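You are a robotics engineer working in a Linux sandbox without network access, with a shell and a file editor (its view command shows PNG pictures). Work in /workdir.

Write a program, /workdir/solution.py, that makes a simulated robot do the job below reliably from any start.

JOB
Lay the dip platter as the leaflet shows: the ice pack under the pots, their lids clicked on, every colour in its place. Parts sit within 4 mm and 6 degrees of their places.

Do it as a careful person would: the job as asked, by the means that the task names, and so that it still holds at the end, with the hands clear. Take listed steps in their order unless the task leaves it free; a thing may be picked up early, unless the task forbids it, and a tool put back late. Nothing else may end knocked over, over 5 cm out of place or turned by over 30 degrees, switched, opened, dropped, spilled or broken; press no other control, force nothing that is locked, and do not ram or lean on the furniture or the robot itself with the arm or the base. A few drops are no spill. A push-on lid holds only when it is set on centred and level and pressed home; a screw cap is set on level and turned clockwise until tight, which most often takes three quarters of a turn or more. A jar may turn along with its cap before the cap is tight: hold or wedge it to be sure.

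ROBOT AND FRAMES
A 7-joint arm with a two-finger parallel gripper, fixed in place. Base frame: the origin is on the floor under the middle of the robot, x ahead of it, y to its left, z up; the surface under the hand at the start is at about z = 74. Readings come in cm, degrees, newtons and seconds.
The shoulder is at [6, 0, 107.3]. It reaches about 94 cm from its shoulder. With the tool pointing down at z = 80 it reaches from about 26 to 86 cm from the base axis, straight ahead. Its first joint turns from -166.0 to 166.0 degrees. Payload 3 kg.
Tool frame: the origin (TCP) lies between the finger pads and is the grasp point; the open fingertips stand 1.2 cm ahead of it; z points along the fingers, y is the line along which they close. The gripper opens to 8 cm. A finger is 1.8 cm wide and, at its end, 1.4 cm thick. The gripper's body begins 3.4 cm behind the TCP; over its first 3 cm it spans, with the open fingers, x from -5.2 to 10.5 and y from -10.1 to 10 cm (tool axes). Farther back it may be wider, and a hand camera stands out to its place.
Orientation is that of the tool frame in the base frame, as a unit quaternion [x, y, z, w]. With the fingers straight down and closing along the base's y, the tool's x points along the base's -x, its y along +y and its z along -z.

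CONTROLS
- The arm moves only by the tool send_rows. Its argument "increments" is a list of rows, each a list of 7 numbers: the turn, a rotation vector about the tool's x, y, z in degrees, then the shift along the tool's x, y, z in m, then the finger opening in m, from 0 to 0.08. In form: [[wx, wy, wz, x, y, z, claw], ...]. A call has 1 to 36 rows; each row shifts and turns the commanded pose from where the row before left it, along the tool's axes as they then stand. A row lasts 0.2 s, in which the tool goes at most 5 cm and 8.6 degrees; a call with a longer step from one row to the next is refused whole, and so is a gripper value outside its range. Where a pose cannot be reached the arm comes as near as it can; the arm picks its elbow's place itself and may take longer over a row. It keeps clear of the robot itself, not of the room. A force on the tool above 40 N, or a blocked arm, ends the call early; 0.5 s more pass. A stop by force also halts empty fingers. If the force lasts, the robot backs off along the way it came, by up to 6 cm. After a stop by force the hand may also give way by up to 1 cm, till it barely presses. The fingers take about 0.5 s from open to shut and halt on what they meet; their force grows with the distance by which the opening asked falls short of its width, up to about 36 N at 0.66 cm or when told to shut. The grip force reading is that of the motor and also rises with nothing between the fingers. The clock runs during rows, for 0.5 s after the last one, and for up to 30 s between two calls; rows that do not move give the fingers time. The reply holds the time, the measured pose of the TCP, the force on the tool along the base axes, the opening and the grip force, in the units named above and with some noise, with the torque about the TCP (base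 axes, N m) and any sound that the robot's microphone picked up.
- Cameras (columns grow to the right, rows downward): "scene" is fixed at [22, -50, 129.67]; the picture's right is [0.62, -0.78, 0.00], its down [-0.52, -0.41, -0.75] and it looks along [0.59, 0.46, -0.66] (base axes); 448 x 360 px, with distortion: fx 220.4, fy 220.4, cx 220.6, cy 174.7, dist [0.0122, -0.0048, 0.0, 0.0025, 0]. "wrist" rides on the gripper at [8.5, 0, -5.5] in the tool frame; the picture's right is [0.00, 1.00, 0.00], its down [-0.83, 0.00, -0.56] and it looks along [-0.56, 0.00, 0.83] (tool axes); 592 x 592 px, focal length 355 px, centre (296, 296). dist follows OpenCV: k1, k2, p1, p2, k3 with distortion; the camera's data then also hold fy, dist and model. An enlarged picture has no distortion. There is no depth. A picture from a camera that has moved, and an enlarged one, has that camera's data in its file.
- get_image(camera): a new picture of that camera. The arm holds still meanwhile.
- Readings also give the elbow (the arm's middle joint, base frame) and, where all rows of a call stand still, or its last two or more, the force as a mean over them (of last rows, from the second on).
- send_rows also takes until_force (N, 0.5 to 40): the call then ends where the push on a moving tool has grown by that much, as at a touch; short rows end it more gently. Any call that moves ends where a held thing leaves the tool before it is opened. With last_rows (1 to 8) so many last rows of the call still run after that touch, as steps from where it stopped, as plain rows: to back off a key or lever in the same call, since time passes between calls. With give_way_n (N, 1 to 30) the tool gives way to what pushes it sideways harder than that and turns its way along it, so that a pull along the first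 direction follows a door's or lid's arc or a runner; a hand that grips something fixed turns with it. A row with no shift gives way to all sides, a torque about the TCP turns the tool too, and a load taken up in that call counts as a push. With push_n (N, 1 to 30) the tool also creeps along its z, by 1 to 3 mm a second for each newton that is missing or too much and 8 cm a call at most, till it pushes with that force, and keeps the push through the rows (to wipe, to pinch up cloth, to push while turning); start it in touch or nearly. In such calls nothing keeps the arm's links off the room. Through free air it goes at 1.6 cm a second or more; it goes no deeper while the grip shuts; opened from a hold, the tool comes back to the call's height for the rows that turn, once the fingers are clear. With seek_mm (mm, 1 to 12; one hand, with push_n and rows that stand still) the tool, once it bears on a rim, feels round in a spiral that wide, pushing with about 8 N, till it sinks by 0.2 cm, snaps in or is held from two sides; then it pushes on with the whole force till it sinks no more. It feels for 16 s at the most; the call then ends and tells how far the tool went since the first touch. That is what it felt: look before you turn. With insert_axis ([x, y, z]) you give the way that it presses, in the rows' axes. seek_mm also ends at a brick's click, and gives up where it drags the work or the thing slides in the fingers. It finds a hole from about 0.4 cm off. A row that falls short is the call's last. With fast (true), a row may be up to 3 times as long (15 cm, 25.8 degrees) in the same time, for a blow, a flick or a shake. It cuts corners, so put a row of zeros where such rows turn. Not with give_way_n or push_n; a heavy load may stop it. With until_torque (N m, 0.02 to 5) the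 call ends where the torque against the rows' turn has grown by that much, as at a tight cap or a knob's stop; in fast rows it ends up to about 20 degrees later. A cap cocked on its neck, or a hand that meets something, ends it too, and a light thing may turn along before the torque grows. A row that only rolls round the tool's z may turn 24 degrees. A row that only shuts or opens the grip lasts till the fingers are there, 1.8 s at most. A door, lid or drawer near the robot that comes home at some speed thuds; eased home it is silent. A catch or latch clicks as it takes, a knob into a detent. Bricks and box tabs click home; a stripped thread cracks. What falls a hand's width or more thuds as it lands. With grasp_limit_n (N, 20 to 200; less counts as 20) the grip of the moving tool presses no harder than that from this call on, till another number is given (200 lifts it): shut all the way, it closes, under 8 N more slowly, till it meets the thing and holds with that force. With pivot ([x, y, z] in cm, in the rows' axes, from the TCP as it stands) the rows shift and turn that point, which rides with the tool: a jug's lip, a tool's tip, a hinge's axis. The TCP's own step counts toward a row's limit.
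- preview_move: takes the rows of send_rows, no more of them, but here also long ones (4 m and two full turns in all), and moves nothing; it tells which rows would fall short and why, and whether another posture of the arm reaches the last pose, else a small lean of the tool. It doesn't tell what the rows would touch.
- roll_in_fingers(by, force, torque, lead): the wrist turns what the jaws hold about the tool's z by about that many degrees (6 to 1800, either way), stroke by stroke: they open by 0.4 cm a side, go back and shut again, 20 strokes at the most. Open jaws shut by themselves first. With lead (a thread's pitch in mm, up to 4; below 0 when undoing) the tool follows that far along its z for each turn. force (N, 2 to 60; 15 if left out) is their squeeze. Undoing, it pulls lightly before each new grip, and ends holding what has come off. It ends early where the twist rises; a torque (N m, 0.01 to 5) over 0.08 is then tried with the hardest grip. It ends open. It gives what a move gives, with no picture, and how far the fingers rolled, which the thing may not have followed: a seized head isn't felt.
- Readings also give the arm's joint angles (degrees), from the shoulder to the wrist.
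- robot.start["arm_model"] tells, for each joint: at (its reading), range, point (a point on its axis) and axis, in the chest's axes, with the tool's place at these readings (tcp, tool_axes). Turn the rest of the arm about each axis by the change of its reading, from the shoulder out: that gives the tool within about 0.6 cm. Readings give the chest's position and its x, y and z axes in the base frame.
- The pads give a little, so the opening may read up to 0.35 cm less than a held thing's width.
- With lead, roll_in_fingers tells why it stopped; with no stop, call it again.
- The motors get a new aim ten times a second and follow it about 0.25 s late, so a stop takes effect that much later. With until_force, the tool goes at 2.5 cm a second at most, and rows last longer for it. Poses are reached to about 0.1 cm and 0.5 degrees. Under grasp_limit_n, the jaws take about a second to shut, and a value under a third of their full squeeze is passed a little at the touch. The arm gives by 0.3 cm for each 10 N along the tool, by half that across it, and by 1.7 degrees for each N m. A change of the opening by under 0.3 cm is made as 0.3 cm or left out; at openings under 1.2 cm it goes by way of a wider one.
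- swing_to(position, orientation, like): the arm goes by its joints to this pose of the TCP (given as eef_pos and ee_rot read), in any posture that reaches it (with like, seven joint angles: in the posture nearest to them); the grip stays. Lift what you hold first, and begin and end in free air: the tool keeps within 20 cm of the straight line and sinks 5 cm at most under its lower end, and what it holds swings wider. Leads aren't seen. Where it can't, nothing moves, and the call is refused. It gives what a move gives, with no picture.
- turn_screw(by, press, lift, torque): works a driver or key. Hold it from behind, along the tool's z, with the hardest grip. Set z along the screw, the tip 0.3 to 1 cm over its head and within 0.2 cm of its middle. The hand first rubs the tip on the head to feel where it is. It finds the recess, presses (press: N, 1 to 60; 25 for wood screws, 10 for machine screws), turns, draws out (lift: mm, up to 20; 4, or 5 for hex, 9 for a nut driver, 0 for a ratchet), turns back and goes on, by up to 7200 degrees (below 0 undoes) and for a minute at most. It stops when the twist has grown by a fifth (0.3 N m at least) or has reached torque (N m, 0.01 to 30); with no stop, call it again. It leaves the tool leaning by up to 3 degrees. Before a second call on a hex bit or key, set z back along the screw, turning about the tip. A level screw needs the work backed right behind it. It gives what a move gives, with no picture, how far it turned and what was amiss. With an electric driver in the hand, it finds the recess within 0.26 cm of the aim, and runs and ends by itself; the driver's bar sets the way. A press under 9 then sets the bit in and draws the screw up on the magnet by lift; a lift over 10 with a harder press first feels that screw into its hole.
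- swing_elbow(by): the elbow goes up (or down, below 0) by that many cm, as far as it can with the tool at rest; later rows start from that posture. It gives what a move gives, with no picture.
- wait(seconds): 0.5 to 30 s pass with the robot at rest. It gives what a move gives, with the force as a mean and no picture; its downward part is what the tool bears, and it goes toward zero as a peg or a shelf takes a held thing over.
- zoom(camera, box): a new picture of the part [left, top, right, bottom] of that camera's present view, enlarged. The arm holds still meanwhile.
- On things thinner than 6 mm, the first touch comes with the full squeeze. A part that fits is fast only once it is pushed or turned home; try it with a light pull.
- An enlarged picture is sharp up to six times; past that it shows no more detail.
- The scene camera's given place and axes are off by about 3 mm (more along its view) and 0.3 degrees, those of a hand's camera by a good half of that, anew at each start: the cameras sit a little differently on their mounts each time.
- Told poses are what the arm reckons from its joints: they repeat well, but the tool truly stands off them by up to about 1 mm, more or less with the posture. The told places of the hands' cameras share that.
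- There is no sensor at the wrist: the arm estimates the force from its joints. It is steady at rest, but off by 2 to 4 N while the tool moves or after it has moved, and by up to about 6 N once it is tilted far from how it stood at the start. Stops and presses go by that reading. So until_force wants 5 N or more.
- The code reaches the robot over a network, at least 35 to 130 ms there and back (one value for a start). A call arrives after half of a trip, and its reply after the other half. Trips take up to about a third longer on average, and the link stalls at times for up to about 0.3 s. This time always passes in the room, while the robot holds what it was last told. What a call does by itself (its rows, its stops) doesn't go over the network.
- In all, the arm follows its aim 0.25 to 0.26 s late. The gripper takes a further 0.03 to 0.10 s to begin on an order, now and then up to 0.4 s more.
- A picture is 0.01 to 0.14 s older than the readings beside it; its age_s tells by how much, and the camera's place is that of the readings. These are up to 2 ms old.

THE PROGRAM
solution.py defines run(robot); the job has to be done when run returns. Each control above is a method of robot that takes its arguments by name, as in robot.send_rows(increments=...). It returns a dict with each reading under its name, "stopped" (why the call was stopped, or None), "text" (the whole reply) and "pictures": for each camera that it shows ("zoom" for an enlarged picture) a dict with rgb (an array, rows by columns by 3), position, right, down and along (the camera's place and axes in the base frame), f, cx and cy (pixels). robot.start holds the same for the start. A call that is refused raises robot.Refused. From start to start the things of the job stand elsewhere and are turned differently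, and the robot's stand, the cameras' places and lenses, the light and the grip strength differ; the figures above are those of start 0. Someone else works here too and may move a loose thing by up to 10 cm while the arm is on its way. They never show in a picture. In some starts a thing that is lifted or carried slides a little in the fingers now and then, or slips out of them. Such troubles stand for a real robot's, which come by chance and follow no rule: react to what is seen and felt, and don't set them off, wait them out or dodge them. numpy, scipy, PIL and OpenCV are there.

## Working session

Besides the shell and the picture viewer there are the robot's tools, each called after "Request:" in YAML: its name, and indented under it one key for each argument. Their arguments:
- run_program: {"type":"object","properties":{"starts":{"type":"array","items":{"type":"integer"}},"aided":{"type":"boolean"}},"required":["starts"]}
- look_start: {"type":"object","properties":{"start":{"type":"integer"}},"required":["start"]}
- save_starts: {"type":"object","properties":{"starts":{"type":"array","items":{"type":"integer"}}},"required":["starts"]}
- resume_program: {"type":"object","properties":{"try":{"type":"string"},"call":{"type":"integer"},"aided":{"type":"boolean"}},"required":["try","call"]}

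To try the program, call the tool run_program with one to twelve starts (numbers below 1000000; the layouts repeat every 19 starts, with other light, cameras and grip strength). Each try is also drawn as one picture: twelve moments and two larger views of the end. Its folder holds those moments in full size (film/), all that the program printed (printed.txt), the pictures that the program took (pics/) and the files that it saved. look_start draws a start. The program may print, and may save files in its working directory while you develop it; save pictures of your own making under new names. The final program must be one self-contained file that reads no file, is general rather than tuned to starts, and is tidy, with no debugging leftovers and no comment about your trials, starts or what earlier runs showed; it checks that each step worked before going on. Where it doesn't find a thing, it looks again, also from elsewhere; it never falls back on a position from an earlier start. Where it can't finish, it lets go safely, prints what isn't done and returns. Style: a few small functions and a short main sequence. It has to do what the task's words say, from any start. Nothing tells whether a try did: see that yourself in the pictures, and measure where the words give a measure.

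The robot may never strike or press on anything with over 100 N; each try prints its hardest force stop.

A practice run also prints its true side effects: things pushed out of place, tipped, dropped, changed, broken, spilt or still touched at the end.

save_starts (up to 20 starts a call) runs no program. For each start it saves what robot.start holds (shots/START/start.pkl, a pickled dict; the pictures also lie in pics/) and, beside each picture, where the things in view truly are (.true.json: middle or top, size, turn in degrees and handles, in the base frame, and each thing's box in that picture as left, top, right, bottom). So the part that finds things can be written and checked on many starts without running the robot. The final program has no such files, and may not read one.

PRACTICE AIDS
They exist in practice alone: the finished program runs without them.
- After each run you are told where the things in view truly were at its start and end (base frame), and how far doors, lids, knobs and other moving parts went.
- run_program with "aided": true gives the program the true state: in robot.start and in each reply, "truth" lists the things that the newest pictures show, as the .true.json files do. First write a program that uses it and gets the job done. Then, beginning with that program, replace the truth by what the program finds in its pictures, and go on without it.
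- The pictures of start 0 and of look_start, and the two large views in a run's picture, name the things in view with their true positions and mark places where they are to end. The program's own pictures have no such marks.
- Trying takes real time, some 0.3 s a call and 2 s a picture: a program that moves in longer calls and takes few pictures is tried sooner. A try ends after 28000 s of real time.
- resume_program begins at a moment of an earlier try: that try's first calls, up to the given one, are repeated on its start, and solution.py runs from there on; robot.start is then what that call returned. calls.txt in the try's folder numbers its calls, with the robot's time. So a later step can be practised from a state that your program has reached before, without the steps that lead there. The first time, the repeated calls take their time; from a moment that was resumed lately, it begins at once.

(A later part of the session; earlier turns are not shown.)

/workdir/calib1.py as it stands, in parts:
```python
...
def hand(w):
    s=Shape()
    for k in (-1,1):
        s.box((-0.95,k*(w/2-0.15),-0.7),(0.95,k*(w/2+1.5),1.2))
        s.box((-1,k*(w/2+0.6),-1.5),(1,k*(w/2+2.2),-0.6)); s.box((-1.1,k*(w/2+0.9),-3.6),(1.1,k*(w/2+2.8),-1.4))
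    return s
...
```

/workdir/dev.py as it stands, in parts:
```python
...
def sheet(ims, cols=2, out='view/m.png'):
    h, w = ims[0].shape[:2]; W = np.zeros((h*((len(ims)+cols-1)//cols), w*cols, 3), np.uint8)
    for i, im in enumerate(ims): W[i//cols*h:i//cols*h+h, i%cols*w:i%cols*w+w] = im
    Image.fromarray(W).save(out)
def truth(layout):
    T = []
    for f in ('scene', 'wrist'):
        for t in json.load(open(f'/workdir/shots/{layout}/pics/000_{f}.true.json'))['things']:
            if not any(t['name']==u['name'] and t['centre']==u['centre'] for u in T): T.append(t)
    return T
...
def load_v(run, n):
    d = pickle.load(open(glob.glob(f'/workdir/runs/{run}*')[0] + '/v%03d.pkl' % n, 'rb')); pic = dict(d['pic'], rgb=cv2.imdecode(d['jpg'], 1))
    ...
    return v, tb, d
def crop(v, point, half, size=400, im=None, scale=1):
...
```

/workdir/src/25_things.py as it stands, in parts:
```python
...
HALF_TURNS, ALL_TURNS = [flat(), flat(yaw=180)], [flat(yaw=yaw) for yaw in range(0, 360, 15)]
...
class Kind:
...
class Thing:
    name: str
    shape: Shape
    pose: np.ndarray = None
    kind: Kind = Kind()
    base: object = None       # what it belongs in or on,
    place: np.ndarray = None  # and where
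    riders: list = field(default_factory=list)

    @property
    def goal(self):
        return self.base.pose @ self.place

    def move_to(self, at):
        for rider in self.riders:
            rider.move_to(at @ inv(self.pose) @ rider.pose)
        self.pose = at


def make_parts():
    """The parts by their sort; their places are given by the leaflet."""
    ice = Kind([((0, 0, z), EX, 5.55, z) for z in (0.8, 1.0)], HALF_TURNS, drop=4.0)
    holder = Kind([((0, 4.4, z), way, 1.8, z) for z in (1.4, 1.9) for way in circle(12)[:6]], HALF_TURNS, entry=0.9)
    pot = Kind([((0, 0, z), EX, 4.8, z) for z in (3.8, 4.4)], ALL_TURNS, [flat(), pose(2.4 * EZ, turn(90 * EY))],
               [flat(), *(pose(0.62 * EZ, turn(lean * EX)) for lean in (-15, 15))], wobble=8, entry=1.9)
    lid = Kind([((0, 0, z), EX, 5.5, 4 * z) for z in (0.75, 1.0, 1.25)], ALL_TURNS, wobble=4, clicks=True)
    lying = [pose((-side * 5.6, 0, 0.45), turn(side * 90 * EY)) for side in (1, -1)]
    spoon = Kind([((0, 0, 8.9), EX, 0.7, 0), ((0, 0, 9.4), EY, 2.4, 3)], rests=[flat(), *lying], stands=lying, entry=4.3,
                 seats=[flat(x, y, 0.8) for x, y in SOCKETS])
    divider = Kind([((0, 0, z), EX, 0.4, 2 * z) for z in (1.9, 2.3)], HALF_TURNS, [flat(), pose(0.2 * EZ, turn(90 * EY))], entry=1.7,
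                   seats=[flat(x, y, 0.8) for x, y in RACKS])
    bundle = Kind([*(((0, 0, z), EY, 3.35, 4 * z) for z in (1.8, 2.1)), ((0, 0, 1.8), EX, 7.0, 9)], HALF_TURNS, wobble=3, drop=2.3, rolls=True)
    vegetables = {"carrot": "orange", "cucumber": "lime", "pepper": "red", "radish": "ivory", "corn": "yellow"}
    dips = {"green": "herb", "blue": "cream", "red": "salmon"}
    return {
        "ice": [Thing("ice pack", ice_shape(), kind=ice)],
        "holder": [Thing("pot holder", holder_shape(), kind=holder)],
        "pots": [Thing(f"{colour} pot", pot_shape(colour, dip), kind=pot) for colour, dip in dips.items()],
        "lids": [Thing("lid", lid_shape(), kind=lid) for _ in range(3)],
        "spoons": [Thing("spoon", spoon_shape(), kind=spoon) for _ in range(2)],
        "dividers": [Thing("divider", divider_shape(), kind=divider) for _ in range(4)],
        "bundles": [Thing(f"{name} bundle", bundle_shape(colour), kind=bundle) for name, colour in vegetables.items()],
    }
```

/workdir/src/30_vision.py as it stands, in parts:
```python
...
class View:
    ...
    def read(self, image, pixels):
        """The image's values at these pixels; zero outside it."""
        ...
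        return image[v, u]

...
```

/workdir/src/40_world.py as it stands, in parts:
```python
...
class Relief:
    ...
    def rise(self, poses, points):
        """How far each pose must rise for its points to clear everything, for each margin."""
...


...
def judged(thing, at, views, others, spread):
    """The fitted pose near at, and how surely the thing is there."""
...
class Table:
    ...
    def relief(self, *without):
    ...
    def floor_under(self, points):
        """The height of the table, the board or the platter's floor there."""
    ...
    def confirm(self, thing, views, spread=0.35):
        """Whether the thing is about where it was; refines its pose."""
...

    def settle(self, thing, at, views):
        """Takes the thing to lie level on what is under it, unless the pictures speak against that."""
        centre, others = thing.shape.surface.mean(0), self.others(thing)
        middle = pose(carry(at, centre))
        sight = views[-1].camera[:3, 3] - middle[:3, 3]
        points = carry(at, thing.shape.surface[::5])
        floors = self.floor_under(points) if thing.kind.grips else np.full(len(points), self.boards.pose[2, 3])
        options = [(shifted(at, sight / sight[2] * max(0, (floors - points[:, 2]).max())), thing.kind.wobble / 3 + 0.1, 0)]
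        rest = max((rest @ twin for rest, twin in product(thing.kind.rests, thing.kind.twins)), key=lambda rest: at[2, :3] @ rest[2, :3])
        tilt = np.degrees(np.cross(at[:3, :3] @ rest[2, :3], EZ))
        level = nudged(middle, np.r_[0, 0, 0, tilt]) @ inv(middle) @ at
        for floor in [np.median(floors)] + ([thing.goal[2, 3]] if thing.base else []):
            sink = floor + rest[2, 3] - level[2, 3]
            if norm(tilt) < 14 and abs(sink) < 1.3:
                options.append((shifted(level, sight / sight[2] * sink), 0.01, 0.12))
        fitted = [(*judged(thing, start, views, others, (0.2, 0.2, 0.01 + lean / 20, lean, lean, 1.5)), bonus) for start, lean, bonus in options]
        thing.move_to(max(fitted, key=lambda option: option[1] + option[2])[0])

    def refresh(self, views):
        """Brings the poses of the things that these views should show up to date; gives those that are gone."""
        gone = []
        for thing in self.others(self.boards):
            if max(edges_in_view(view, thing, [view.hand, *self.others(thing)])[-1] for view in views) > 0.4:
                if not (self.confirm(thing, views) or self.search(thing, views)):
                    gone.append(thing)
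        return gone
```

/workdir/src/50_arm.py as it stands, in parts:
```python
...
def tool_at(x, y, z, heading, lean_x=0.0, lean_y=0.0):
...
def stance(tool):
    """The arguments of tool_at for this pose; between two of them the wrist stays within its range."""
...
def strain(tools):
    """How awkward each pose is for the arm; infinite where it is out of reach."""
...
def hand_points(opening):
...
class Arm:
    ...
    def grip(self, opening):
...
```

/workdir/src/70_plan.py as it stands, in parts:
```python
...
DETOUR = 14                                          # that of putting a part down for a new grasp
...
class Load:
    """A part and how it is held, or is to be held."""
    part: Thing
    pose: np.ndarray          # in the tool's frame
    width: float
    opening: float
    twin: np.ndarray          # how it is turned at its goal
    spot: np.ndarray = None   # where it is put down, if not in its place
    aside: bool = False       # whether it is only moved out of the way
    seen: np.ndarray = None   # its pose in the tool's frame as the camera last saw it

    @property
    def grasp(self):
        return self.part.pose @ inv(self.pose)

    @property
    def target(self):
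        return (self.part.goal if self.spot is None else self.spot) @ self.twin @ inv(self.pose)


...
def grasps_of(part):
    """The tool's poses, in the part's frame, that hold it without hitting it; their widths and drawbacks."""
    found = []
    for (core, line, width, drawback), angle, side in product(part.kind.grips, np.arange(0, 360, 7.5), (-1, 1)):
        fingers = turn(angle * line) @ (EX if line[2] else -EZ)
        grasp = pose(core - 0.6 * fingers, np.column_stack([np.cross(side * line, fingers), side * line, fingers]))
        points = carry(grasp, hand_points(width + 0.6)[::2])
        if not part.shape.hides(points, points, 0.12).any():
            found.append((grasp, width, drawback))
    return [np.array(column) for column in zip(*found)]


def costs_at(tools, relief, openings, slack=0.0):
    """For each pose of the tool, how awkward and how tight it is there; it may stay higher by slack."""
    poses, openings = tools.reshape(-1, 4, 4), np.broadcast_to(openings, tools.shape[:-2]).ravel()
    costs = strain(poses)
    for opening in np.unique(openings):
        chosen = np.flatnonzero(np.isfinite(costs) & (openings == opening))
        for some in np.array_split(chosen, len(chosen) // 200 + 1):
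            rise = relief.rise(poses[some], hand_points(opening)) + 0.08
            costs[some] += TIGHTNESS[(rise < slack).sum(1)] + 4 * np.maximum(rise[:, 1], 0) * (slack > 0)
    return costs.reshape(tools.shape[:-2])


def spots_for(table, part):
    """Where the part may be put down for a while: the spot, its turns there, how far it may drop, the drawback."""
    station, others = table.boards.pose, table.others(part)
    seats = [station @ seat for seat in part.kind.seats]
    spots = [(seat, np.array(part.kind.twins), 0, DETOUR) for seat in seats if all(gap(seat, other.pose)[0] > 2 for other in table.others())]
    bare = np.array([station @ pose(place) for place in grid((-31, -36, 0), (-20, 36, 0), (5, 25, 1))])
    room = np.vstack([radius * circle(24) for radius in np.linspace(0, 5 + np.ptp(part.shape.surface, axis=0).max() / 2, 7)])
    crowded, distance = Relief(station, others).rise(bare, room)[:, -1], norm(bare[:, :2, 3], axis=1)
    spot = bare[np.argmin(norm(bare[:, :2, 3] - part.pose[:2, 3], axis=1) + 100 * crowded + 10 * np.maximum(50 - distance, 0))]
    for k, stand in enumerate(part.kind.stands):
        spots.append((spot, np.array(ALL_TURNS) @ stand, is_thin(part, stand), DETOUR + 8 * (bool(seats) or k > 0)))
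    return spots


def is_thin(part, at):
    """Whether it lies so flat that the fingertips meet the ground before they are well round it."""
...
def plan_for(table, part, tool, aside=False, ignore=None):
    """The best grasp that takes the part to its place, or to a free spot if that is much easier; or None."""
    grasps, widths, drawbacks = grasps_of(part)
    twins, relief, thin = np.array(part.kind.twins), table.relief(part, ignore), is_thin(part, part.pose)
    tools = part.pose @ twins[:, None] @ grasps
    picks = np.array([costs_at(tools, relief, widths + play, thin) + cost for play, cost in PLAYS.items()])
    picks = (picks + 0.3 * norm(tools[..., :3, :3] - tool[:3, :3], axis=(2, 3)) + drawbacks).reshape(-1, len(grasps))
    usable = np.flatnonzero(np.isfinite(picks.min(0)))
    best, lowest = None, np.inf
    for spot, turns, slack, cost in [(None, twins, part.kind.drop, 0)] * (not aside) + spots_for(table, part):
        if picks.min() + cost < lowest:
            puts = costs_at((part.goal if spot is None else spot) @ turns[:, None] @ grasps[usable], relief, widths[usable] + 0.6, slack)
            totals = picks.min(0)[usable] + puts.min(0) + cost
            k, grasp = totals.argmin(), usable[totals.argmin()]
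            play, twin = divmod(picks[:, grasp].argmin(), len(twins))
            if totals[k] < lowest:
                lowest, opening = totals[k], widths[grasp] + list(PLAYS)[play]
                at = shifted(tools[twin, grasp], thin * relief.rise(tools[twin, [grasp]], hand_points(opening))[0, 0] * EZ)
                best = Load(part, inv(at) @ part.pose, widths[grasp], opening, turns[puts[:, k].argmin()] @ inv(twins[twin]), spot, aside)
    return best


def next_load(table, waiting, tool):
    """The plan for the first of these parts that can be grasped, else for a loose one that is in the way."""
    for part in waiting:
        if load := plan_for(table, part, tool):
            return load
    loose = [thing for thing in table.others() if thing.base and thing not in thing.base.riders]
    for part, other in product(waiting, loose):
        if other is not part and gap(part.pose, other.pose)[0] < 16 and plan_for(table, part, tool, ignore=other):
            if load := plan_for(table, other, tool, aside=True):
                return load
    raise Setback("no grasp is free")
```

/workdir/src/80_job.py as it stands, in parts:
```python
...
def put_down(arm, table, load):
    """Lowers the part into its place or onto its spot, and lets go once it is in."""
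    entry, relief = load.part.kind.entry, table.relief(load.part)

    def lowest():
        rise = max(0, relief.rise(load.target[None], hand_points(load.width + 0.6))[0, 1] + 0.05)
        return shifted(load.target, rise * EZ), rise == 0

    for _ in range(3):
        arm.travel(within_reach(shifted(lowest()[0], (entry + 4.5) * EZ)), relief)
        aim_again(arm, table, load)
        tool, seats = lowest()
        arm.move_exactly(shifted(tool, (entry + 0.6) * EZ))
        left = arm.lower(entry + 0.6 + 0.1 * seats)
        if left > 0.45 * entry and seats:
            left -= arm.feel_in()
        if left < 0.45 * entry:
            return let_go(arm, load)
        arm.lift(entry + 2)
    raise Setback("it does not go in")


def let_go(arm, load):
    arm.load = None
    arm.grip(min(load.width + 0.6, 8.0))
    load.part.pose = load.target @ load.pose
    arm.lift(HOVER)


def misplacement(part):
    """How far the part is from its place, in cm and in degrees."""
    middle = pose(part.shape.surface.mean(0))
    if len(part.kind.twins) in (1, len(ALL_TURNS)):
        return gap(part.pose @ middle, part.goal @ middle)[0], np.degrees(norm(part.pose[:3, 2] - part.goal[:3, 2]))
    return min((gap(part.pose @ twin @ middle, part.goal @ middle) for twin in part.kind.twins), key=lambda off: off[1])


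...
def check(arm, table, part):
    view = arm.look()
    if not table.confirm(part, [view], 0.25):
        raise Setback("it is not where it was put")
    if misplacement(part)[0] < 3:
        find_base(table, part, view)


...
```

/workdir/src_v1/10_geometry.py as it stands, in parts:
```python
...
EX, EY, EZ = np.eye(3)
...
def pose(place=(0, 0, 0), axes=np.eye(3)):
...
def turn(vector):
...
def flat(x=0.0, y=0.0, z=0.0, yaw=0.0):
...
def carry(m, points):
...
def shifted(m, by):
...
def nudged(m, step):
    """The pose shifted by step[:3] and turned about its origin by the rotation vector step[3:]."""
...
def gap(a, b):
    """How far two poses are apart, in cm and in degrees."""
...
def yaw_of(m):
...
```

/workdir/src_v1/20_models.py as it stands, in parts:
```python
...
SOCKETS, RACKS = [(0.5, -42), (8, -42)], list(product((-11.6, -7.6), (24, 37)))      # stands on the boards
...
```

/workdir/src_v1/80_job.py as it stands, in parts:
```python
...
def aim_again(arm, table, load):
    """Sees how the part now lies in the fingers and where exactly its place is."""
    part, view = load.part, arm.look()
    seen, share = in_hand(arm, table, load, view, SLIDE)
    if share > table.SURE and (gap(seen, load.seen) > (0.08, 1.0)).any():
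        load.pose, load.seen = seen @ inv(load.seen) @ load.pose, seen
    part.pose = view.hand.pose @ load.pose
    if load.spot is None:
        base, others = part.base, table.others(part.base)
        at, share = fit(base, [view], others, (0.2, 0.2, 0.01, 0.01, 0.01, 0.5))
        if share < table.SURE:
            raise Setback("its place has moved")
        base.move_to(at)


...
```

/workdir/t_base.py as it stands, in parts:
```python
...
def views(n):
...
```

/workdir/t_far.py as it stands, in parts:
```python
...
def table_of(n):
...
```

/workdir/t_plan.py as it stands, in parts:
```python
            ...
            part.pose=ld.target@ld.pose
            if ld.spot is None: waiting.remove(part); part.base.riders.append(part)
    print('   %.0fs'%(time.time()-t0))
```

```bash
cd /workdir && sed -i 's/4 \* np.maximum(rise\[:, 1\], 0) \* (slack > 0)/4 * np.clip(rise[:, 1] - slack + 1, 0, slack)/' src/70_plan.py && grep -n "np.clip(rise" src/70_plan.py && (OMP_NUM_THREADS=1 python3 t_plan.py 19 20 21 22 23 24 25 26 27 > /tmp/a.txt 2>&1 &  OMP_NUM_THREADS=1 python3 t_plan.py 28 29 30 31 32 33 34 35 36 37 > /tmp/b.txt 2>&1; wait); cat /tmp/a.txt /tmp/b.txt | tr '\n' '~' | sed 's/~   \([0-9]*s\)~/ \1 /g' | tr '~' '\n' | tail -70
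```

```text
52:            costs[some] += TIGHTNESS[(rise < slack).sum(1)] + 4 * np.clip(rise[:, 1] - slack + 1, 0, slack)
0 19s 1 19s 2 19s 3 18s 4 19s 5 18s 6
  red pot          [ 12.59 -35.55   0.52]  w 4.8 pick h 144 l 33 c 7.7 put h -60 l 45 c 10.5
  spoon            [  9.55 -42.63   0.8 ]  w 2.4 pick h -14 l 15 c 3.1 put h 180 l 15 c 2.5 18s 7 19s 8
  red pot          [ 12.37 -35.08   0.65] PARK w 4.8 pick h 183 l 51 c 18.1 put h 15 l 45 c 10.3
  spoon            [  7.99 -42.06   0.8 ] PARK w 2.4 pick h 49 l 23 c 2.6 put h 45 l 22 c 2.6 20s 9 19s 10
   FAIL red pot no grasp is free
  lid              [ -0.55 -27.94   0.8 ] PARK w 5.5 pick h -0 l 0 c 0.0 put h 30 l 0 c 0.0
  lid              [-20.  -9.   0.] PARK w 5.5 pick h 0 l 0 c 0.1 put h 30 l 0 c 0.0
  lid              [-20.  -9.   0.] PARK w 5.5 pick h -0 l 0 c 0.1 put h 30 l 0 c 0.0
  lid              [-20.  -9.   0.] PARK w 5.5 pick h 0 l 0 c 0.1 put h 30 l 0 c 0.0
  lid              [-20.  -9.   0.] PARK w 5.5 pick h 0 l 0 c 0.1 put h 30 l 0 c 0.0
  lid              [-20.  -9.   0.] PARK w 5.5 pick h 0 l 0 c 0.1 put h 30 l 0 c 0.0
  lid              [-20.  -9.   0.] PARK w 5.5 pick h 0 l 0 c 0.1 put h 30 l 0 c 0.0
  spoon            [  8.05 -41.91   0.8 ] PARK w 2.4 pick h 35 l 23 c 5.1 put h 45 l 22 c 2.6 28s 11 19s 12
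  corn bundle      [ -9.43 -35.95   0.8 ] PARK w 7.0 pick h -91 l 0 c 0.2 put h 15 l 0 c 0.0 19s 13 19s 14 19s 15 18s 16 19s 17 21s 18 22s 
```

```bash
cd /workdir && python3 - <<'EOF'
exec(open('/workdir/sub.py').read()) if 0 else open('/workdir/sub.py','w').write('''def sub(p, *pairs):
    s=open(p).read()
    for a,b in pairs:
        assert a in s, (p,a); s=s.replace(a,b)
    open(p,'w').write(s)
''')
exec(open('sub.py').read())
sub('src/70_plan.py',
("""    for part in waiting:
        if load := plan_for(table, part, tool):
            return load
""","""    loads = []
    for load in filter(None, (plan_for(table, part, tool) for part in waiting)):
        loads.append(load)
        if load.cost < 10:
            break
    if loads:
        return min(loads, key=lambda load: load.cost)
"""),
("The plan for the first of these parts that can be grasped, else for a loose one that is in the way.","The plan for an easy one of these parts; if none can be grasped, for a loose one that is in the way."),
("    seen: np.ndarray = None ","    cost: float = 0.0\n    seen: np.ndarray = None "),
("spot, aside)\n","spot, aside, lowest)\n"),
("found.append((grasp, width, drawback))","found.append((grasp, width, drawback - part.kind.grips[0][3]))"))
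sub('src/25_things.py',("EX, 7.0, 9)]","EX, 7.0, 10)]"))
EOF
cat > t_x.py <<'EOF'
sys_argv=1
import sys; sys.argv.append('x')
exec(open('t_far.py').read())
tb,S=table_of(29); T0=tool_at(0,0,0,0)
pot=[p for p in tb.parts['pots'] if 'red' in p.name][0]; sp=sorted(tb.parts['spoons'],key=lambda t:(inv(S)@t.pose)[0,3])
for p in tb.parts['ice']+tb.parts['holder']+tb.parts['pots']:
    if p is not pot: p.pose=p.goal
print([ (inv(S)@s.pose)[:3,[2,3]].T for s in sp],[yaw_of(inv(S)@s.pose) for s in sp])
def show(ld): print(None if ld is None else (stance(ld.grasp)[3:],stance(ld.target)[3:],ld.cost,ld.spot is not None and (inv(S)@ld.spot)[:3,3]))
show(plan_for(tb,pot,T0,ignore=sp[1])); show(plan_for(tb,sp[1],T0,aside=True)); show(plan_for(tb,sp[0],T0,aside=True))
g,w,d=grasps_of(sp[1]); print([(round(x,1),int(np.degrees(np.arccos(-a[2,2])))) for a,x in zip(g,w)][::2])
sp[0].pose=sp[0].goal
for gi in np.flatnonzero(w>1):
    t=(sp[1].goal@g[gi])[None]; print(stance(t[0])[3:].round(),strain(t),tb.relief(sp[1]).rise(t,hand_points(3.0)), strain((sp[1].pose@g[gi])[None])) if np.isfinite(strain((sp[1].pose@g[gi])[None])[0]) else 0
EOF
OMP_NUM_THREADS=1 python3 t_x.py
```

```text
[array([[ -0.  ,   0.  ,   1.  ],
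       [  0.51, -41.88,   0.8 ]]), array([[ -0.  ,   0.  ,   1.  ],
       [  8.05, -41.91,   0.8 ]])] [np.float64(2.899393502602446), np.float64(-9.655774329783902)]
(array([203.23,   7.82, -47.45]), array([ 30.  , -26.25,  45.47]), np.float64(53.442462571282064), array([-22.75, -15.  ,   0.  ]))
None
(array([ 47.9 ,  33.39, -30.17]), array([ 60.  , -38.97,  22.5 ]), np.float64(49.022817212414814), array([-25.5, -15. ,   0. ]))
[(np.float64(0.7), 0), (np.float64(0.7), 7), (np.float64(0.7), 15), (np.float64(0.7), 22), (np.float64(0.7), 29), (np.float64(0.7), 37), (np.float64(0.7), 45), (np.float64(0.7), 52), (np.float64(0.7), 59), (np.float64(0.7), 67), (np.float64(0.7), 75), (np.float64(0.7), 82), (np.float64(0.7), 89), (np.float64(0.7), 97), (np.float64(0.7), 105), (np.float64(0.7), 112), (np.float64(0.7), 119), (np.float64(0.7), 127), (np.float64(0.7), 135), (np.float64(0.7), 172), (np.float64(0.7), 172), (np.float64(0.7), 142), (np.float64(0.7), 127), (np.float64(0.7), 120), (np.float64(0.7), 112), (np.float64(0.7), 105), (np.float64(0.7), 97), (np.float64(0.7), 90), (np.float64(0.7), 82), (np.float64(0.7), 75), (np.float64(0.7), 67), (np.float64(0.7), 59), (np.float64(0.7), 52), (np.float64(0.7), 45), (np.float64(0.7), 37), (np.float64(0.7), 30), (np.float64(0.7), 22), (np.float64(0.7), 15), (np.float64(0.7), 7), (np.float64(2.4), 0), (np.float64(2.4), 7), (np.float64(2.4), 15), (np.float64(2.4), 22), (np.float64(2.4), 29), (np.float64(2.4), 37), (np.float64(2.4), 45), (np.float64(2.4), 52), (np.float64(2.4), 59), (np.float64(2.4), 67), (np.float64(2.4), 75), (np.float64(2.4), 82), (np.float64(2.4), 89), (np.float64(2.4), 97), (np.float64(2.4), 105), (np.float64(2.4), 112), (np.float64(2.4), 119), (np.float64(2.4), 127), (np.float64(2.4), 135), (np.float64(2.4), 172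), (np.float64(2.4), 172), (np.float64(2.4), 142), (np.float64(2.4), 127), (np.float64(2.4), 120), (np.float64(2.4), 112), (np.float64(2.4), 105), (np.float64(2.4), 97), (np.float64(2.4), 90), (np.float64(2.4), 82), (np.float64(2.4), 75), (np.float64(2.4), 67), (np.float64(2.4), 59), (np.float64(2.4), 52), (np.float64(2.4), 45), (np.float64(2.4), 37), (np.float64(2.4), 30), (np.float64(2.4), 22), (np.float64(2.4), 15), (np.float64(2.4), 7)]
[ 45.  37. -37.] [14.06] [[-3.15 -3.15 -3.15 -3.15 -3.15]] [14.08]
[ 45.  32. -32.] [10.33] [[-3.18 -3.18 -3.18 -3.18 -3.15]] [10.35]
[ 45.  27. -27.] [7.18] [[-3.21 -3.21 -3.21 -3.21 -2.81]] [7.19]
[ 45.  21. -21.] [4.59] [[-3.27 -3.27 -3.27 -2.93 -2.55]] [4.61]
[ 45.  16. -16.] [2.58] [[-2.98 -2.98 -2.98 -2.69 -2.4 ]] [5.09]
```

```bash
cd /workdir && cat > t_x.py <<'EOF'
exec(open('t_base.py').read())
for l in range(19):
    S=get(19+l)['S']
    print(l,[(*carry(inv(S),t['centre']).round(1).tolist(),round((t['yaw']+90-yaw_of(S)+180)%360-180),t['tilt']) for t in truth(l) if 'spoon' in t['name'] and (abs((t['yaw']+90-yaw_of(S)+180)%360-180)>1 or t['tilt']>1 or abs(carry(inv(S),t['centre'])[1]+42)>0.2)],
      [(*carry(inv(S),t['centre']).round(1).tolist(),round((t['yaw']+90-yaw_of(S)+180)%360-180),t['tilt']) for t in truth(l) if 'divider' in t['name'] and (t['tilt']>1 or min(norm(carry(inv(S),t['centre'])[:2]-r) for r in RACKS)>0.4)])
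ims=[]
for n,k in ((62,12),(66,13),(58,10),(59,10),(60,10),(54,10)):
    v,tb,d=load_v('016',n); t=min(tb.things[3:],key=lambda t:norm(t.pose[:2,3]-v.hand.pose[:2,3]))
    at = t.pose if not d['load'] else v.hand.pose@d['load'][1]
    ims.append(crop(v,carry(at,t.shape.surface.mean(0)),150))
sheet(ims,3)
EOF
OMP_NUM_THREADS=1 python3 t_x.py
```

```text
0 [] []
1 [] []
2 [] []
3 [] []
4 [] []
5 [] []
6 [] []
7 [] []
8 [] []
9 [] []
10 [] []
11 [] []
12 [] []
13 [] []
14 [] []
15 [] []
16 [] []
17 [] []
18 [] []
```

View /workdir/view/m.png

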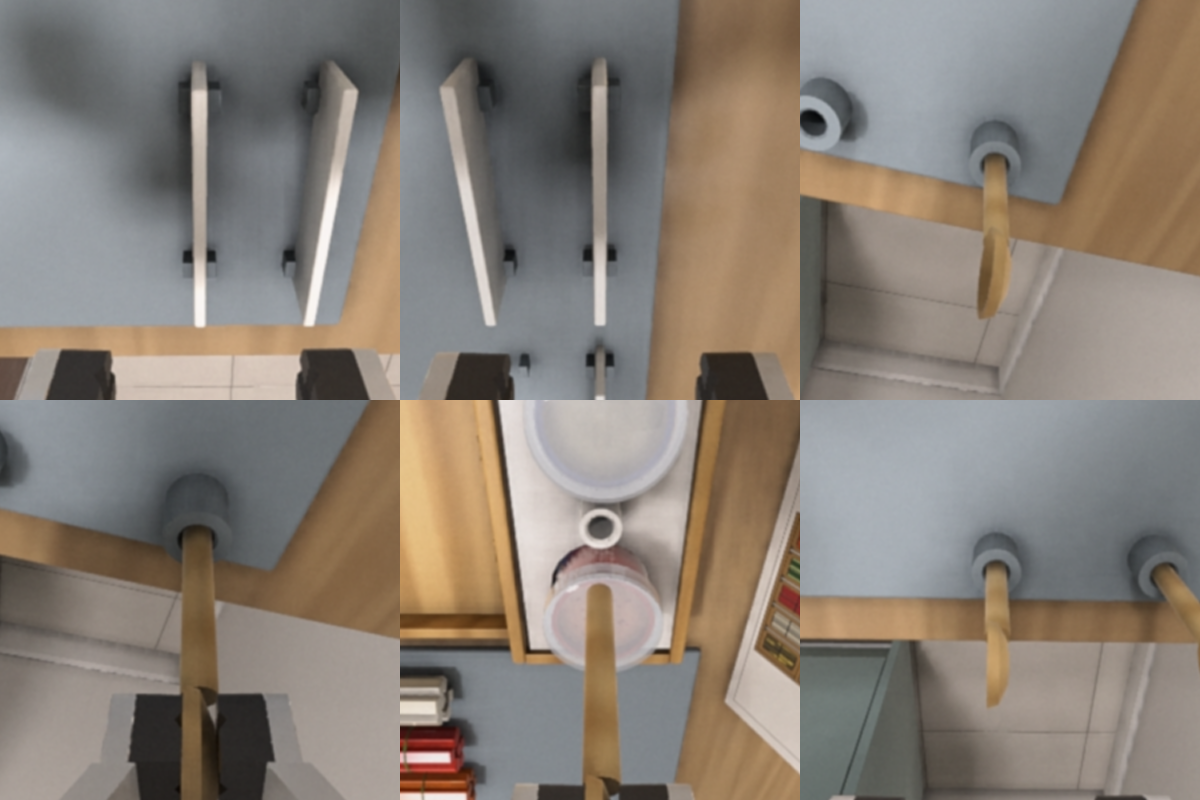

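```bash
cd /workdir && python3 - <<'EOF'
exec(open('sub.py').read())
s=open('src/40_world.py').read()
a=s.index("    def settle"); b=s.index("    def refresh")
s=s[:a]+'''    def at_rest(self, thing, at):
        """The nearest pose in which the thing lies level on the ground, and the least height at which it may be as it is."""
        rest = max((rest @ twin for rest, twin in product(thing.kind.rests, thing.kind.twins)), key=lambda rest: at[2, :3] @ rest[2, :3])
        middle, points = pose(carry(at, thing.shape.surface.mean(0))), carry(at, thing.shape.surface[::5])
        floors = self.floor_under(points) if thing.kind.grips else np.full(len(points), self.boards.pose[2, 3])
        level = nudged(middle, np.r_[0, 0, 0, np.degrees(np.cross(at[:3, :3] @ rest[2, :3], EZ))]) @ inv(middle) @ at
        level[2, 3] = np.median(floors) + rest[2, 3]
        return level, at[2, 3] + (floors - points[:, 2]).max()

    def settle(self, thing, at, views):
        """Takes the thing to stand in its stand or lie level on what is under it, unless the pictures speak against that."""
        def slid(start, by):
            return shifted(start, sight / sight[2] * by)

        middle = pose(thing.shape.surface.mean(0))
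        sight = (views[-1].camera - at @ middle)[:3, 3]
        level, lowest = self.at_rest(thing, at)
        options = [(slid(at, max(0, lowest - at[2, 3])), thing.kind.wobble / 3 + 0.1, 1.5, 0)]
        for height in [level[2, 3]] + ([thing.goal[2, 3]] if thing.base else []):
            start = shifted(level, (height - level[2, 3]) * EZ)
            sink = ((start - at) @ middle)[2, 3]
            if gap(start, at)[1] < 14 and abs(sink) < 1.3:
                options.append((shifted(start, sight * (1, 1, 0) / sight[2] * sink), 0.01, 1.5, 0.12))
        for seat in thing.kind.seats:
            if gap(self.boards.pose @ seat @ middle, at @ middle)[0] < 2:
                options.append((self.boards.pose @ seat, 0.01, 0.3, 0.2))
        others = self.others(thing)
        fitted = [(*judged(thing, start, views, others, (0.2, 0.2, 0.01 + lean / 20, lean, lean, yaw)), bonus) for start, lean, yaw, bonus in options]
        thing.move_to(max(fitted, key=lambda option: option[1] + option[2])[0])

'''+s[b:]
s=s.replace('''        def slid(start, by):
            return shifted(start, sight / sight[2] * by)

''','').replace("options = [(slid(at, max(0, lowest - at[2, 3])),","options = [(shifted(at, sight / sight[2] * max(0, lowest - at[2, 3])),")
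open('src/40_world.py','w').write(s)
sub('src/25_things.py',
("""    lying = [pose((-side * 5.6, 0, 0.45), turn(side * 90 * EY)) for side in (1, -1)]
    spoon = Kind([((0, 0, 8.9), EX, 0.7, 0), ((0, 0, 9.4), EY, 2.4, 3)], rests=[flat(), *lying], stands=lying, entry=4.3,
""","""    lying = [pose((-np.sign(lean) * 5.6, 0, 0.45), turn(lean * EY)) for lean in (90, -90, 76, -76)]
    spoon = Kind([((0, 0, 8.9), EX, 0.7, 0), ((0, 0, 9.4), EY, 2.4, 3)], rests=[flat(), *lying[:2]], stands=lying, entry=4.3,
"""))
sub('src/80_job.py',
("""            return let_go(arm, load)""","""            return let_go(arm, table, load)"""),
("""def let_go(arm, load):
    arm.load = None
    arm.grip(min(load.width + 0.6, 8.0))
    load.part.pose = load.target @ load.pose
""","""def let_go(arm, table, load):
    arm.load, part = None, load.part
    arm.grip(min(load.width + 0.6, 8.0))
    part.pose = load.target @ load.pose
    if load.spot is not None:
        part.pose, _ = table.at_rest(part, part.pose)
"""),
("""    if not table.confirm(part, [view], 0.25):""","""    if not (table.confirm(part, [view], 0.25) or table.confirm(part, [view], 0.6)):"""))
sub('src/70_plan.py',("is_thin(part, stand), DETOUR + 8 * (bool(seats) or k > 0))","is_thin(part, stand), DETOUR + 8 * bool(seats) + 4 * k)"))
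sub('t_plan.py',("            if ld.spot is None: waiting","            if ld.spot is not None: part.pose=tb.at_rest(part,part.pose)[0]\n            if ld.spot is None: waiting"))
EOF
rm /tmp/tb25.pkl /tmp/tb27.pkl /tmp/tb29.pkl /tmp/tb31.pkl; (OMP_NUM_THREADS=1 python3 t_plan.py 25 27 > /tmp/a.txt 2>&1 &  OMP_NUM_THREADS=1 python3 t_plan.py 29 31 > /tmp/b.txt 2>&1; wait); cat /tmp/a.txt /tmp/b.txt
```

```text
6
  red pot          [ 12.59 -35.55   0.52]  w 4.8 pick h 4 l 20 c 6.0 put h -60 l 37 c 7.4
   23s
8
  red pot          [ 12.34 -35.06   0.65]  w 4.8 pick h 10 l 41 c 13.7 put h -15 l 52 c 15.1
  spoon            [  7.97 -42.07   0.8 ] PARK w 2.4 pick h 45 l 15 c 3.9 put h 45 l 15 c 1.2
   20s
10
  spoon            [  8.02 -41.89   0.8 ] PARK w 2.4 pick h 45 l 30 c 5.5 put h 30 l 46 c 10.8
  red pot          [ 10.96 -35.99   1.1 ] PARK w 4.8 pick h 205 l 40 c 12.4 put h 0 l 52 c 14.1
  spoon            [-28.29  -7.52   0.45] PARK w 2.4 pick h 30 l 0 c 0.3 put h 30 l 0 c 0.4
  spoon            [-28.16  -7.55   0.45] PARK w 2.4 pick h 30 l 0 c 0.3 put h 30 l 0 c 0.3
  spoon            [-28.16  -7.55   0.45] PARK w 2.4 pick h 30 l 0 c 0.3 put h 30 l 0 c 0.3
  spoon            [-28.16  -7.55   0.45] PARK w 2.4 pick h 30 l 0 c 0.3 put h 30 l 0 c 0.3
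  spoon            [-28.16  -7.55   0.45] PARK w 2.4 pick h 30 l 0 c 0.3 put h 30 l 0 c 0.3
   25s
12
   24s
```

```bash
cd /workdir && python3 - <<'EOF'
exec(open('sub.py').read())
sub('src/40_world.py',
("""        thing.move_to(max(fitted, key=lambda option: option[1] + option[2])[0])
""","""        at = max(fitted, key=lambda option: option[1] + option[2])[0]
        thing.move_to(min((at @ twin for twin in thing.kind.twins), key=lambda at: gap(at, thing.goal)[1]) if thing.base else at)
"""))
sub('src/80_job.py',
("""    part.pose = load.target @ load.pose
    if load.spot is not None:
        part.pose, _ = table.at_rest(part, part.pose)
""","""    if load.spot is None:
        part.move_to(part.goal)
    else:
        part.move_to(table.at_rest(part, load.target @ load.pose)[0])
        part.detours += 1
"""),
("""    if len(part.kind.twins) in (1, len(ALL_TURNS)):
        return gap(part.pose @ middle, part.goal @ middle)[0], np.degrees(norm(part.pose[:3, 2] - part.goal[:3, 2]))
    return min((gap(part.pose @ twin @ middle, part.goal @ middle) for twin in part.kind.twins), key=lambda off: off[1])
""","""    far, angle = gap(part.pose @ middle, part.goal @ middle)
    return far, np.degrees(norm(part.pose[:3, 2] - part.goal[:3, 2])) if len(part.kind.twins) in (1, len(ALL_TURNS)) else angle
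"""))
sub('src/25_things.py',("    riders: list = field(default_factory=list)\n","    riders: list = field(default_factory=list)\n    detours: int = 0          # how often it was put down elsewhere\n"))
sub('src/70_plan.py',
("    station, others = table.boards.pose, table.others(part)\n","    station, others, detour = table.boards.pose, table.others(part), DETOUR * (1 + 2 * part.detours)\n"),
("np.array(part.kind.twins), 0, DETOUR)","np.array(part.kind.twins), 0, detour)"),("DETOUR + 8 * bool(seats) + 4 * k","detour + 25 * bool(seats) + 4 * k"))
sub('t_plan.py',("            if ld.spot is not None: part.pose=tb.at_rest(part,part.pose)[0]\n","            if ld.spot is not None: part.pose=tb.at_rest(part,part.pose)[0]; part.detours+=1\n            else: part.pose=part.goal\n"))
EOF
(OMP_NUM_THREADS=1 python3 t_plan.py 27 > /tmp/a.txt 2>&1 &  OMP_NUM_THREADS=1 python3 t_plan.py 29 > /tmp/b.txt 2>&1; wait); cat /tmp/a.txt /tmp/b.txt; ./build.sh dev
```

```text
8
  red pot          [ 12.34 -35.06   0.65]  w 4.8 pick h 10 l 41 c 13.7 put h 135 l 53 c 15.2
  spoon            [  7.97 -42.07   0.8 ]  w 2.4 pick h 45 l 15 c 3.9 put h 45 l 15 c 1.1
   19s
10
  spoon            [  8.02 -41.89   0.8 ] PARK w 2.4 pick h 45 l 30 c 5.5 put h 30 l 46 c 10.8
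  red pot          [ 10.96 -35.99   1.1 ] PARK w 4.8 pick h 205 l 40 c 12.4 put h 0 l 52 c 14.1
  spoon            [-28.29  -7.52   0.45]  w 2.4 pick h 30 l 37 c 7.4 put h 45 l 53 c 14.1
   22s
1368 solution.py
```

Request:
run_program:
  starts: [48,46,39,40]
  aided: true

```text
start 48: the program ran to its end; ended at 1079 s after 606 calls; force stops 0; side effects: none; picture: runs/017_start48/film.png
truly, at the start (base frame, cm): bamboo platter middle [51.3, 52.0, 76.4], turned -45.0 degrees; ice pack middle [28.8, 72.6, 75.7], turned -45.0 degrees; pot holder middle [35.0, 78.8, 77.2], turned -45.0 degrees; blue dip pot middle [71.3, 43.1, 77.4], turned -45.0 degrees; green dip pot middle [76.7, 37.8, 77.4], turned -45.0 degrees; red dip pot middle [86.1, 35.5, 77.2], turned -136.0 degrees; dip spoon middle [86.7, 28.0, 80.4], turned -45.0 degrees; dip spoon middle [81.4, 22.7, 80.4], turned -45.0 degrees; white divider middle [19.8, 72.8, 76.2], turned -45.0 degrees; white divider middle [29.0, 63.6, 76.2], turned -45.0 degrees; white divider middle [17.0, 70.0, 76.2], turned -45.0 degrees; white divider middle [26.2, 60.8, 76.2], turned -45.0 degrees; carrot bundle middle [67.0, 20.8, 76.5], turned -143.0 degrees; cucumber bundle middle [57.7, 17.0, 75.7], turned -148.0 degrees; red pepper bundle middle [62.4, 27.7, 76.5], turned -45.0 degrees; white radish bundle middle [58.5, 31.6, 76.5], turned -45.0 degrees
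truly, at the end (base frame, cm): bamboo platter middle [51.4, 52.1, 76.4], turned -45.0 degrees; ice pack middle [54.9, 55.7, 75.7], turned -45.0 degrees; pot holder middle [54.9, 55.7, 79.4], turned -45.0 degrees; blue dip pot middle [54.9, 55.8, 79.2], turned -133.0 degrees; green dip pot middle [48.7, 62.0, 79.2], turned 39.0 degrees; red dip pot middle [61.3, 49.5, 79.2], turned -11.0 degrees; dip spoon middle [51.8, 58.8, 82.2], turned -46.0 degrees; white divider middle [19.8, 72.8, 76.2], turned -45.0 degrees; white divider middle [29.0, 63.6, 76.2], turned -45.0 degrees; white divider middle [17.0, 70.0, 76.2], turned -45.0 degrees; white divider middle [26.2, 60.8, 76.2], turned -45.0 degrees; white radish bundle middle [58.5, 31.6, 76.6], turned -45.0 degrees; clear pot lid middle [48.7, 62.0, 81.7], turned -25.0 degrees; clear pot lid middle [54.9, 55.8, 81.7], turned -1.0 degrees; clear pot lid middle [61.3, 49.5, 81.7], turned 58.0 degrees; platter leaflet middle [69.4, 68.5, 87.3], turned -46.0 degrees
red pot: it is not where it was put
spoon: its place has moved
spoon: no grasp is free
spoon: no grasp is free
spoon: no grasp is free
spoon: no grasp is free
spoon: no grasp is free
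spoon: no grasp is free
spoon: no grasp is free
spoon: no grasp is free
spoon: no grasp is free
spoon: no grasp is free
Not finished: the spoon could not be laid.
pics 103 calls 606 real 1274

start 46: the program ran to its end; ended at 567 s after 386 calls; force stops 0; side effects: none; picture: runs/017_start46/film.png
truly, at the start (base frame, cm): bamboo platter middle [47.8, 55.6, 76.4], turned -45.0 degrees; ice pack middle [25.2, 76.2, 75.7], turned -45.0 degrees; pot holder middle [31.5, 82.4, 77.2], turned -45.0 degrees; blue dip pot middle [69.2, 47.4, 77.4], turned -39.0 degrees; green dip pot middle [73.1, 41.3, 77.4], turned -45.0 degrees; red dip pot middle [81.8, 40.3, 77.1], turned -38.0 degrees; dip spoon middle [83.2, 31.5, 80.4], turned -45.0 degrees; dip spoon middle [77.9, 26.2, 80.4], turned -45.0 degrees; white divider middle [16.3, 76.4, 76.2], turned -45.0 degrees; white divider middle [25.5, 67.2, 76.2], turned -45.0 degrees; white divider middle [13.4, 73.5, 76.2], turned -45.0 degrees; white divider middle [22.6, 64.3, 76.2], turned -45.0 degrees; carrot bundle middle [62.7, 27.4, 76.5], turned -45.0 degrees; cucumber bundle middle [66.4, 19.9, 76.5], turned 43.0 degrees; red pepper bundle middle [58.8, 31.3, 76.5], turned -45.0 degrees; white radish bundle middle [54.9, 35.1, 76.5], turned -45.0 degrees
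truly, at the end (base frame, cm): bamboo platter middle [47.9, 55.6, 76.4], turned -45.0 degrees; ice pack middle [51.4, 59.3, 76.1], turned -47.0 degrees; pot holder middle [51.4, 59.0, 79.4], turned -45.0 degrees; blue dip pot middle [51.1, 58.9, 79.6], turned -14.0 degrees; green dip pot middle [45.1, 65.0, 79.6], turned 4.0 degrees; red dip pot middle [81.8, 40.3, 77.1], turned -38.0 degrees; dip spoon middle [83.2, 31.5, 80.4], turned -45.0 degrees; dip spoon middle [77.9, 26.2, 80.4], turned -45.0 degrees; white divider middle [16.3, 76.4, 76.2], turned -45.0 degrees; white divider middle [25.5, 67.2, 76.2], turned -45.0 degrees; white divider middle [13.4, 73.5, 76.2], turned -45.0 degrees; white divider middle [22.6, 64.3, 76.2], turned -45.0 degrees; carrot bundle middle [62.7, 27.4, 76.5], turned -45.0 degrees; cucumber bundle middle [66.4, 19.9, 76.6], turned 43.0 degrees; red pepper bundle middle [58.8, 31.3, 76.5], turned -45.0 degrees; white radish bundle middle [54.9, 35.1, 76.6], turned -45.0 degrees
Not finished: the green pot could not be laid.
pics 68 calls 386 real 749

start 39: the program ran to its end; ended at 1157 s after 729 calls; force stops 0; side effects: none; picture: runs/017_start39/film.png
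truly, at the start (base frame, cm): bamboo platter middle [68.1, 5.5, 76.4], turned -90.0 degrees; ice pack middle [66.7, 36.0, 75.7], turned -90.0 degrees; pot holder middle [75.5, 36.0, 77.2], turned -90.0 degrees; blue dip pot middle [75.8, -13.0, 77.4], turned -176.0 degrees; green dip pot middle [75.8, -20.6, 77.4], turned -91.0 degrees; red dip pot middle [75.9, -30.0, 77.4], turned -90.0 degrees; dip spoon middle [76.1, -36.5, 80.4], turned -90.0 degrees; dip spoon middle [68.6, -36.5, 80.4], turned -90.0 degrees; white divider middle [60.5, 42.5, 76.2], turned -90.0 degrees; white divider middle [60.5, 29.5, 76.2], turned -90.0 degrees; white divider middle [56.5, 42.5, 76.2], turned -90.0 degrees; white divider middle [56.5, 29.5, 76.2], turned -90.0 degrees; carrot bundle middle [57.5, -37.1, 76.5], turned 22.0 degrees; cucumber bundle middle [39.8, -28.3, 75.7], turned -15.0 degrees; red pepper bundle middle [60.7, -24.9, 76.5], turned 2.0 degrees; white radish bundle middle [58.7, -14.0, 76.5], turned -90.0 degrees
truly, at the end (base frame, cm): bamboo platter middle [68.1, 5.5, 76.4], turned -90.0 degrees; pot holder middle [73.3, 5.4, 79.4], turned -90.0 degrees; blue dip pot middle [73.3, 5.3, 79.2], turned -42.0 degrees; green dip pot middle [73.2, 14.4, 79.2], turned -78.0 degrees; red dip pot middle [73.2, -3.3, 79.2], turned 146.0 degrees; dip spoon middle [73.3, 1.0, 82.2], turned -90.0 degrees; dip spoon middle [73.3, 9.8, 82.2], turned -90.0 degrees; white divider middle [63.6, 2.8, 76.2], turned -180.0 degrees; white divider middle [63.5, 8.1, 76.2], turned 180.0 degrees; white divider middle [63.5, -2.4, 76.2], turned 180.0 degrees; white divider middle [63.5, 13.5, 76.2], turned -180.0 degrees; carrot bundle middle [57.5, -37.1, 76.5], turned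 22.0 degrees; cucumber bundle middle [39.8, -28.3, 75.7], turned -15.0 degrees; red pepper bundle middle [62.1, -24.8, 76.5], turned 6.0 degrees; white radish bundle middle [63.5, 0.3, 76.5], turned -90.0 degrees; baby corn bundle middle [63.4, -5.1, 76.6], turned -88.0 degrees
pepper bundle: the fingers did not close on it
pepper bundle: the fingers did not close on it
pepper bundle: the fingers did not close on it
pepper bundle: the fingers did not close on it
pepper bundle: the fingers did not close on it
pepper bundle: the fingers did not close on it
pepper bundle: the fingers did not close on it
pepper bundle: the fingers did not close on it
pepper bundle: the fingers did not close on it
pepper bundle: the fingers did not close on it
pepper bundle: the fingers did not close on it
pepper bundle: the fingers did not close on it
Not finished: the pepper bundle could not be laid.
pics 119 calls 729 real 1304

start 40: the program ran to its end; ended at 1150 s after 732 calls; force stops 0; side effects: pepper sticks broken; picture: runs/017_start40/film.png
truly, at the start (base frame, cm): bamboo platter middle [68.1, 10.5, 76.4], turned -90.0 degrees; ice pack middle [66.7, 41.0, 75.7], turned -90.0 degrees; pot holder middle [75.5, 41.0, 77.2], turned -90.0 degrees; blue dip pot middle [75.9, -10.0, 77.4], turned -90.0 degrees; green dip pot middle [75.9, -17.5, 77.4], turned -90.0 degrees; red dip pot middle [75.9, -25.0, 77.4], turned -90.0 degrees; dip spoon middle [76.1, -31.5, 80.4], turned -90.0 degrees; dip spoon middle [68.6, -31.5, 80.4], turned -90.0 degrees; white divider middle [60.5, 47.5, 76.2], turned -90.0 degrees; white divider middle [60.5, 34.5, 76.2], turned -90.0 degrees; white divider middle [56.5, 47.5, 76.2], turned -90.0 degrees; white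 divider middle [56.5, 34.5, 76.2], turned -90.0 degrees; carrot bundle middle [49.4, -29.8, 75.7], turned -168.0 degrees; cucumber bundle middle [58.9, -32.9, 76.5], turned 6.0 degrees; red pepper bundle middle [58.7, -14.5, 76.5], turned -90.0 degrees; white radish bundle middle [58.7, -9.0, 76.5], turned -90.0 degrees
truly, at the end (base frame, cm): bamboo platter middle [68.1, 10.5, 76.4], turned -90.0 degrees; pot holder middle [73.1, 10.5, 79.4], turned -90.0 degrees; red dip pot middle [73.3, 1.7, 79.2], turned -105.0 degrees; red pepper bundle middle [58.9, -14.4, 76.5], turned -90.0 degrees; white radish bundle middle [58.7, -9.0, 76.6], turned -90.0 degrees; clear pot lid middle [73.3, 1.7, 81.7], turned -90.0 degrees; vegetable board middle [67.1, -20.0, 75.5], turned -90.0 degrees; lunch tray middle [52.6, -23.0, 51.4], turned -90.0 degrees; linen board middle [83.6, -20.5, 50.9], turned -90.0 degrees; platter leaflet middle [91.6, 10.5, 87.3], turned -90.0 degrees
red pot: the fingers met something
pepper bundle: the fingers did not close on it
pepper bundle: the fingers did not close on it
pepper bundle: the fingers did not close on it
pepper bundle: the fingers did not close on it
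pepper bundle: the fingers did not close on it
pepper bundle: the fingers did not close on it
pepper bundle: the fingers did not close on it
pepper bundle: the fingers did not close on it
pepper bundle: the fingers did not close on it
pepper bundle: the fingers did not close on it
Not finished: the pepper bundle could not be laid.
pics 120 calls 732 real 1278
```

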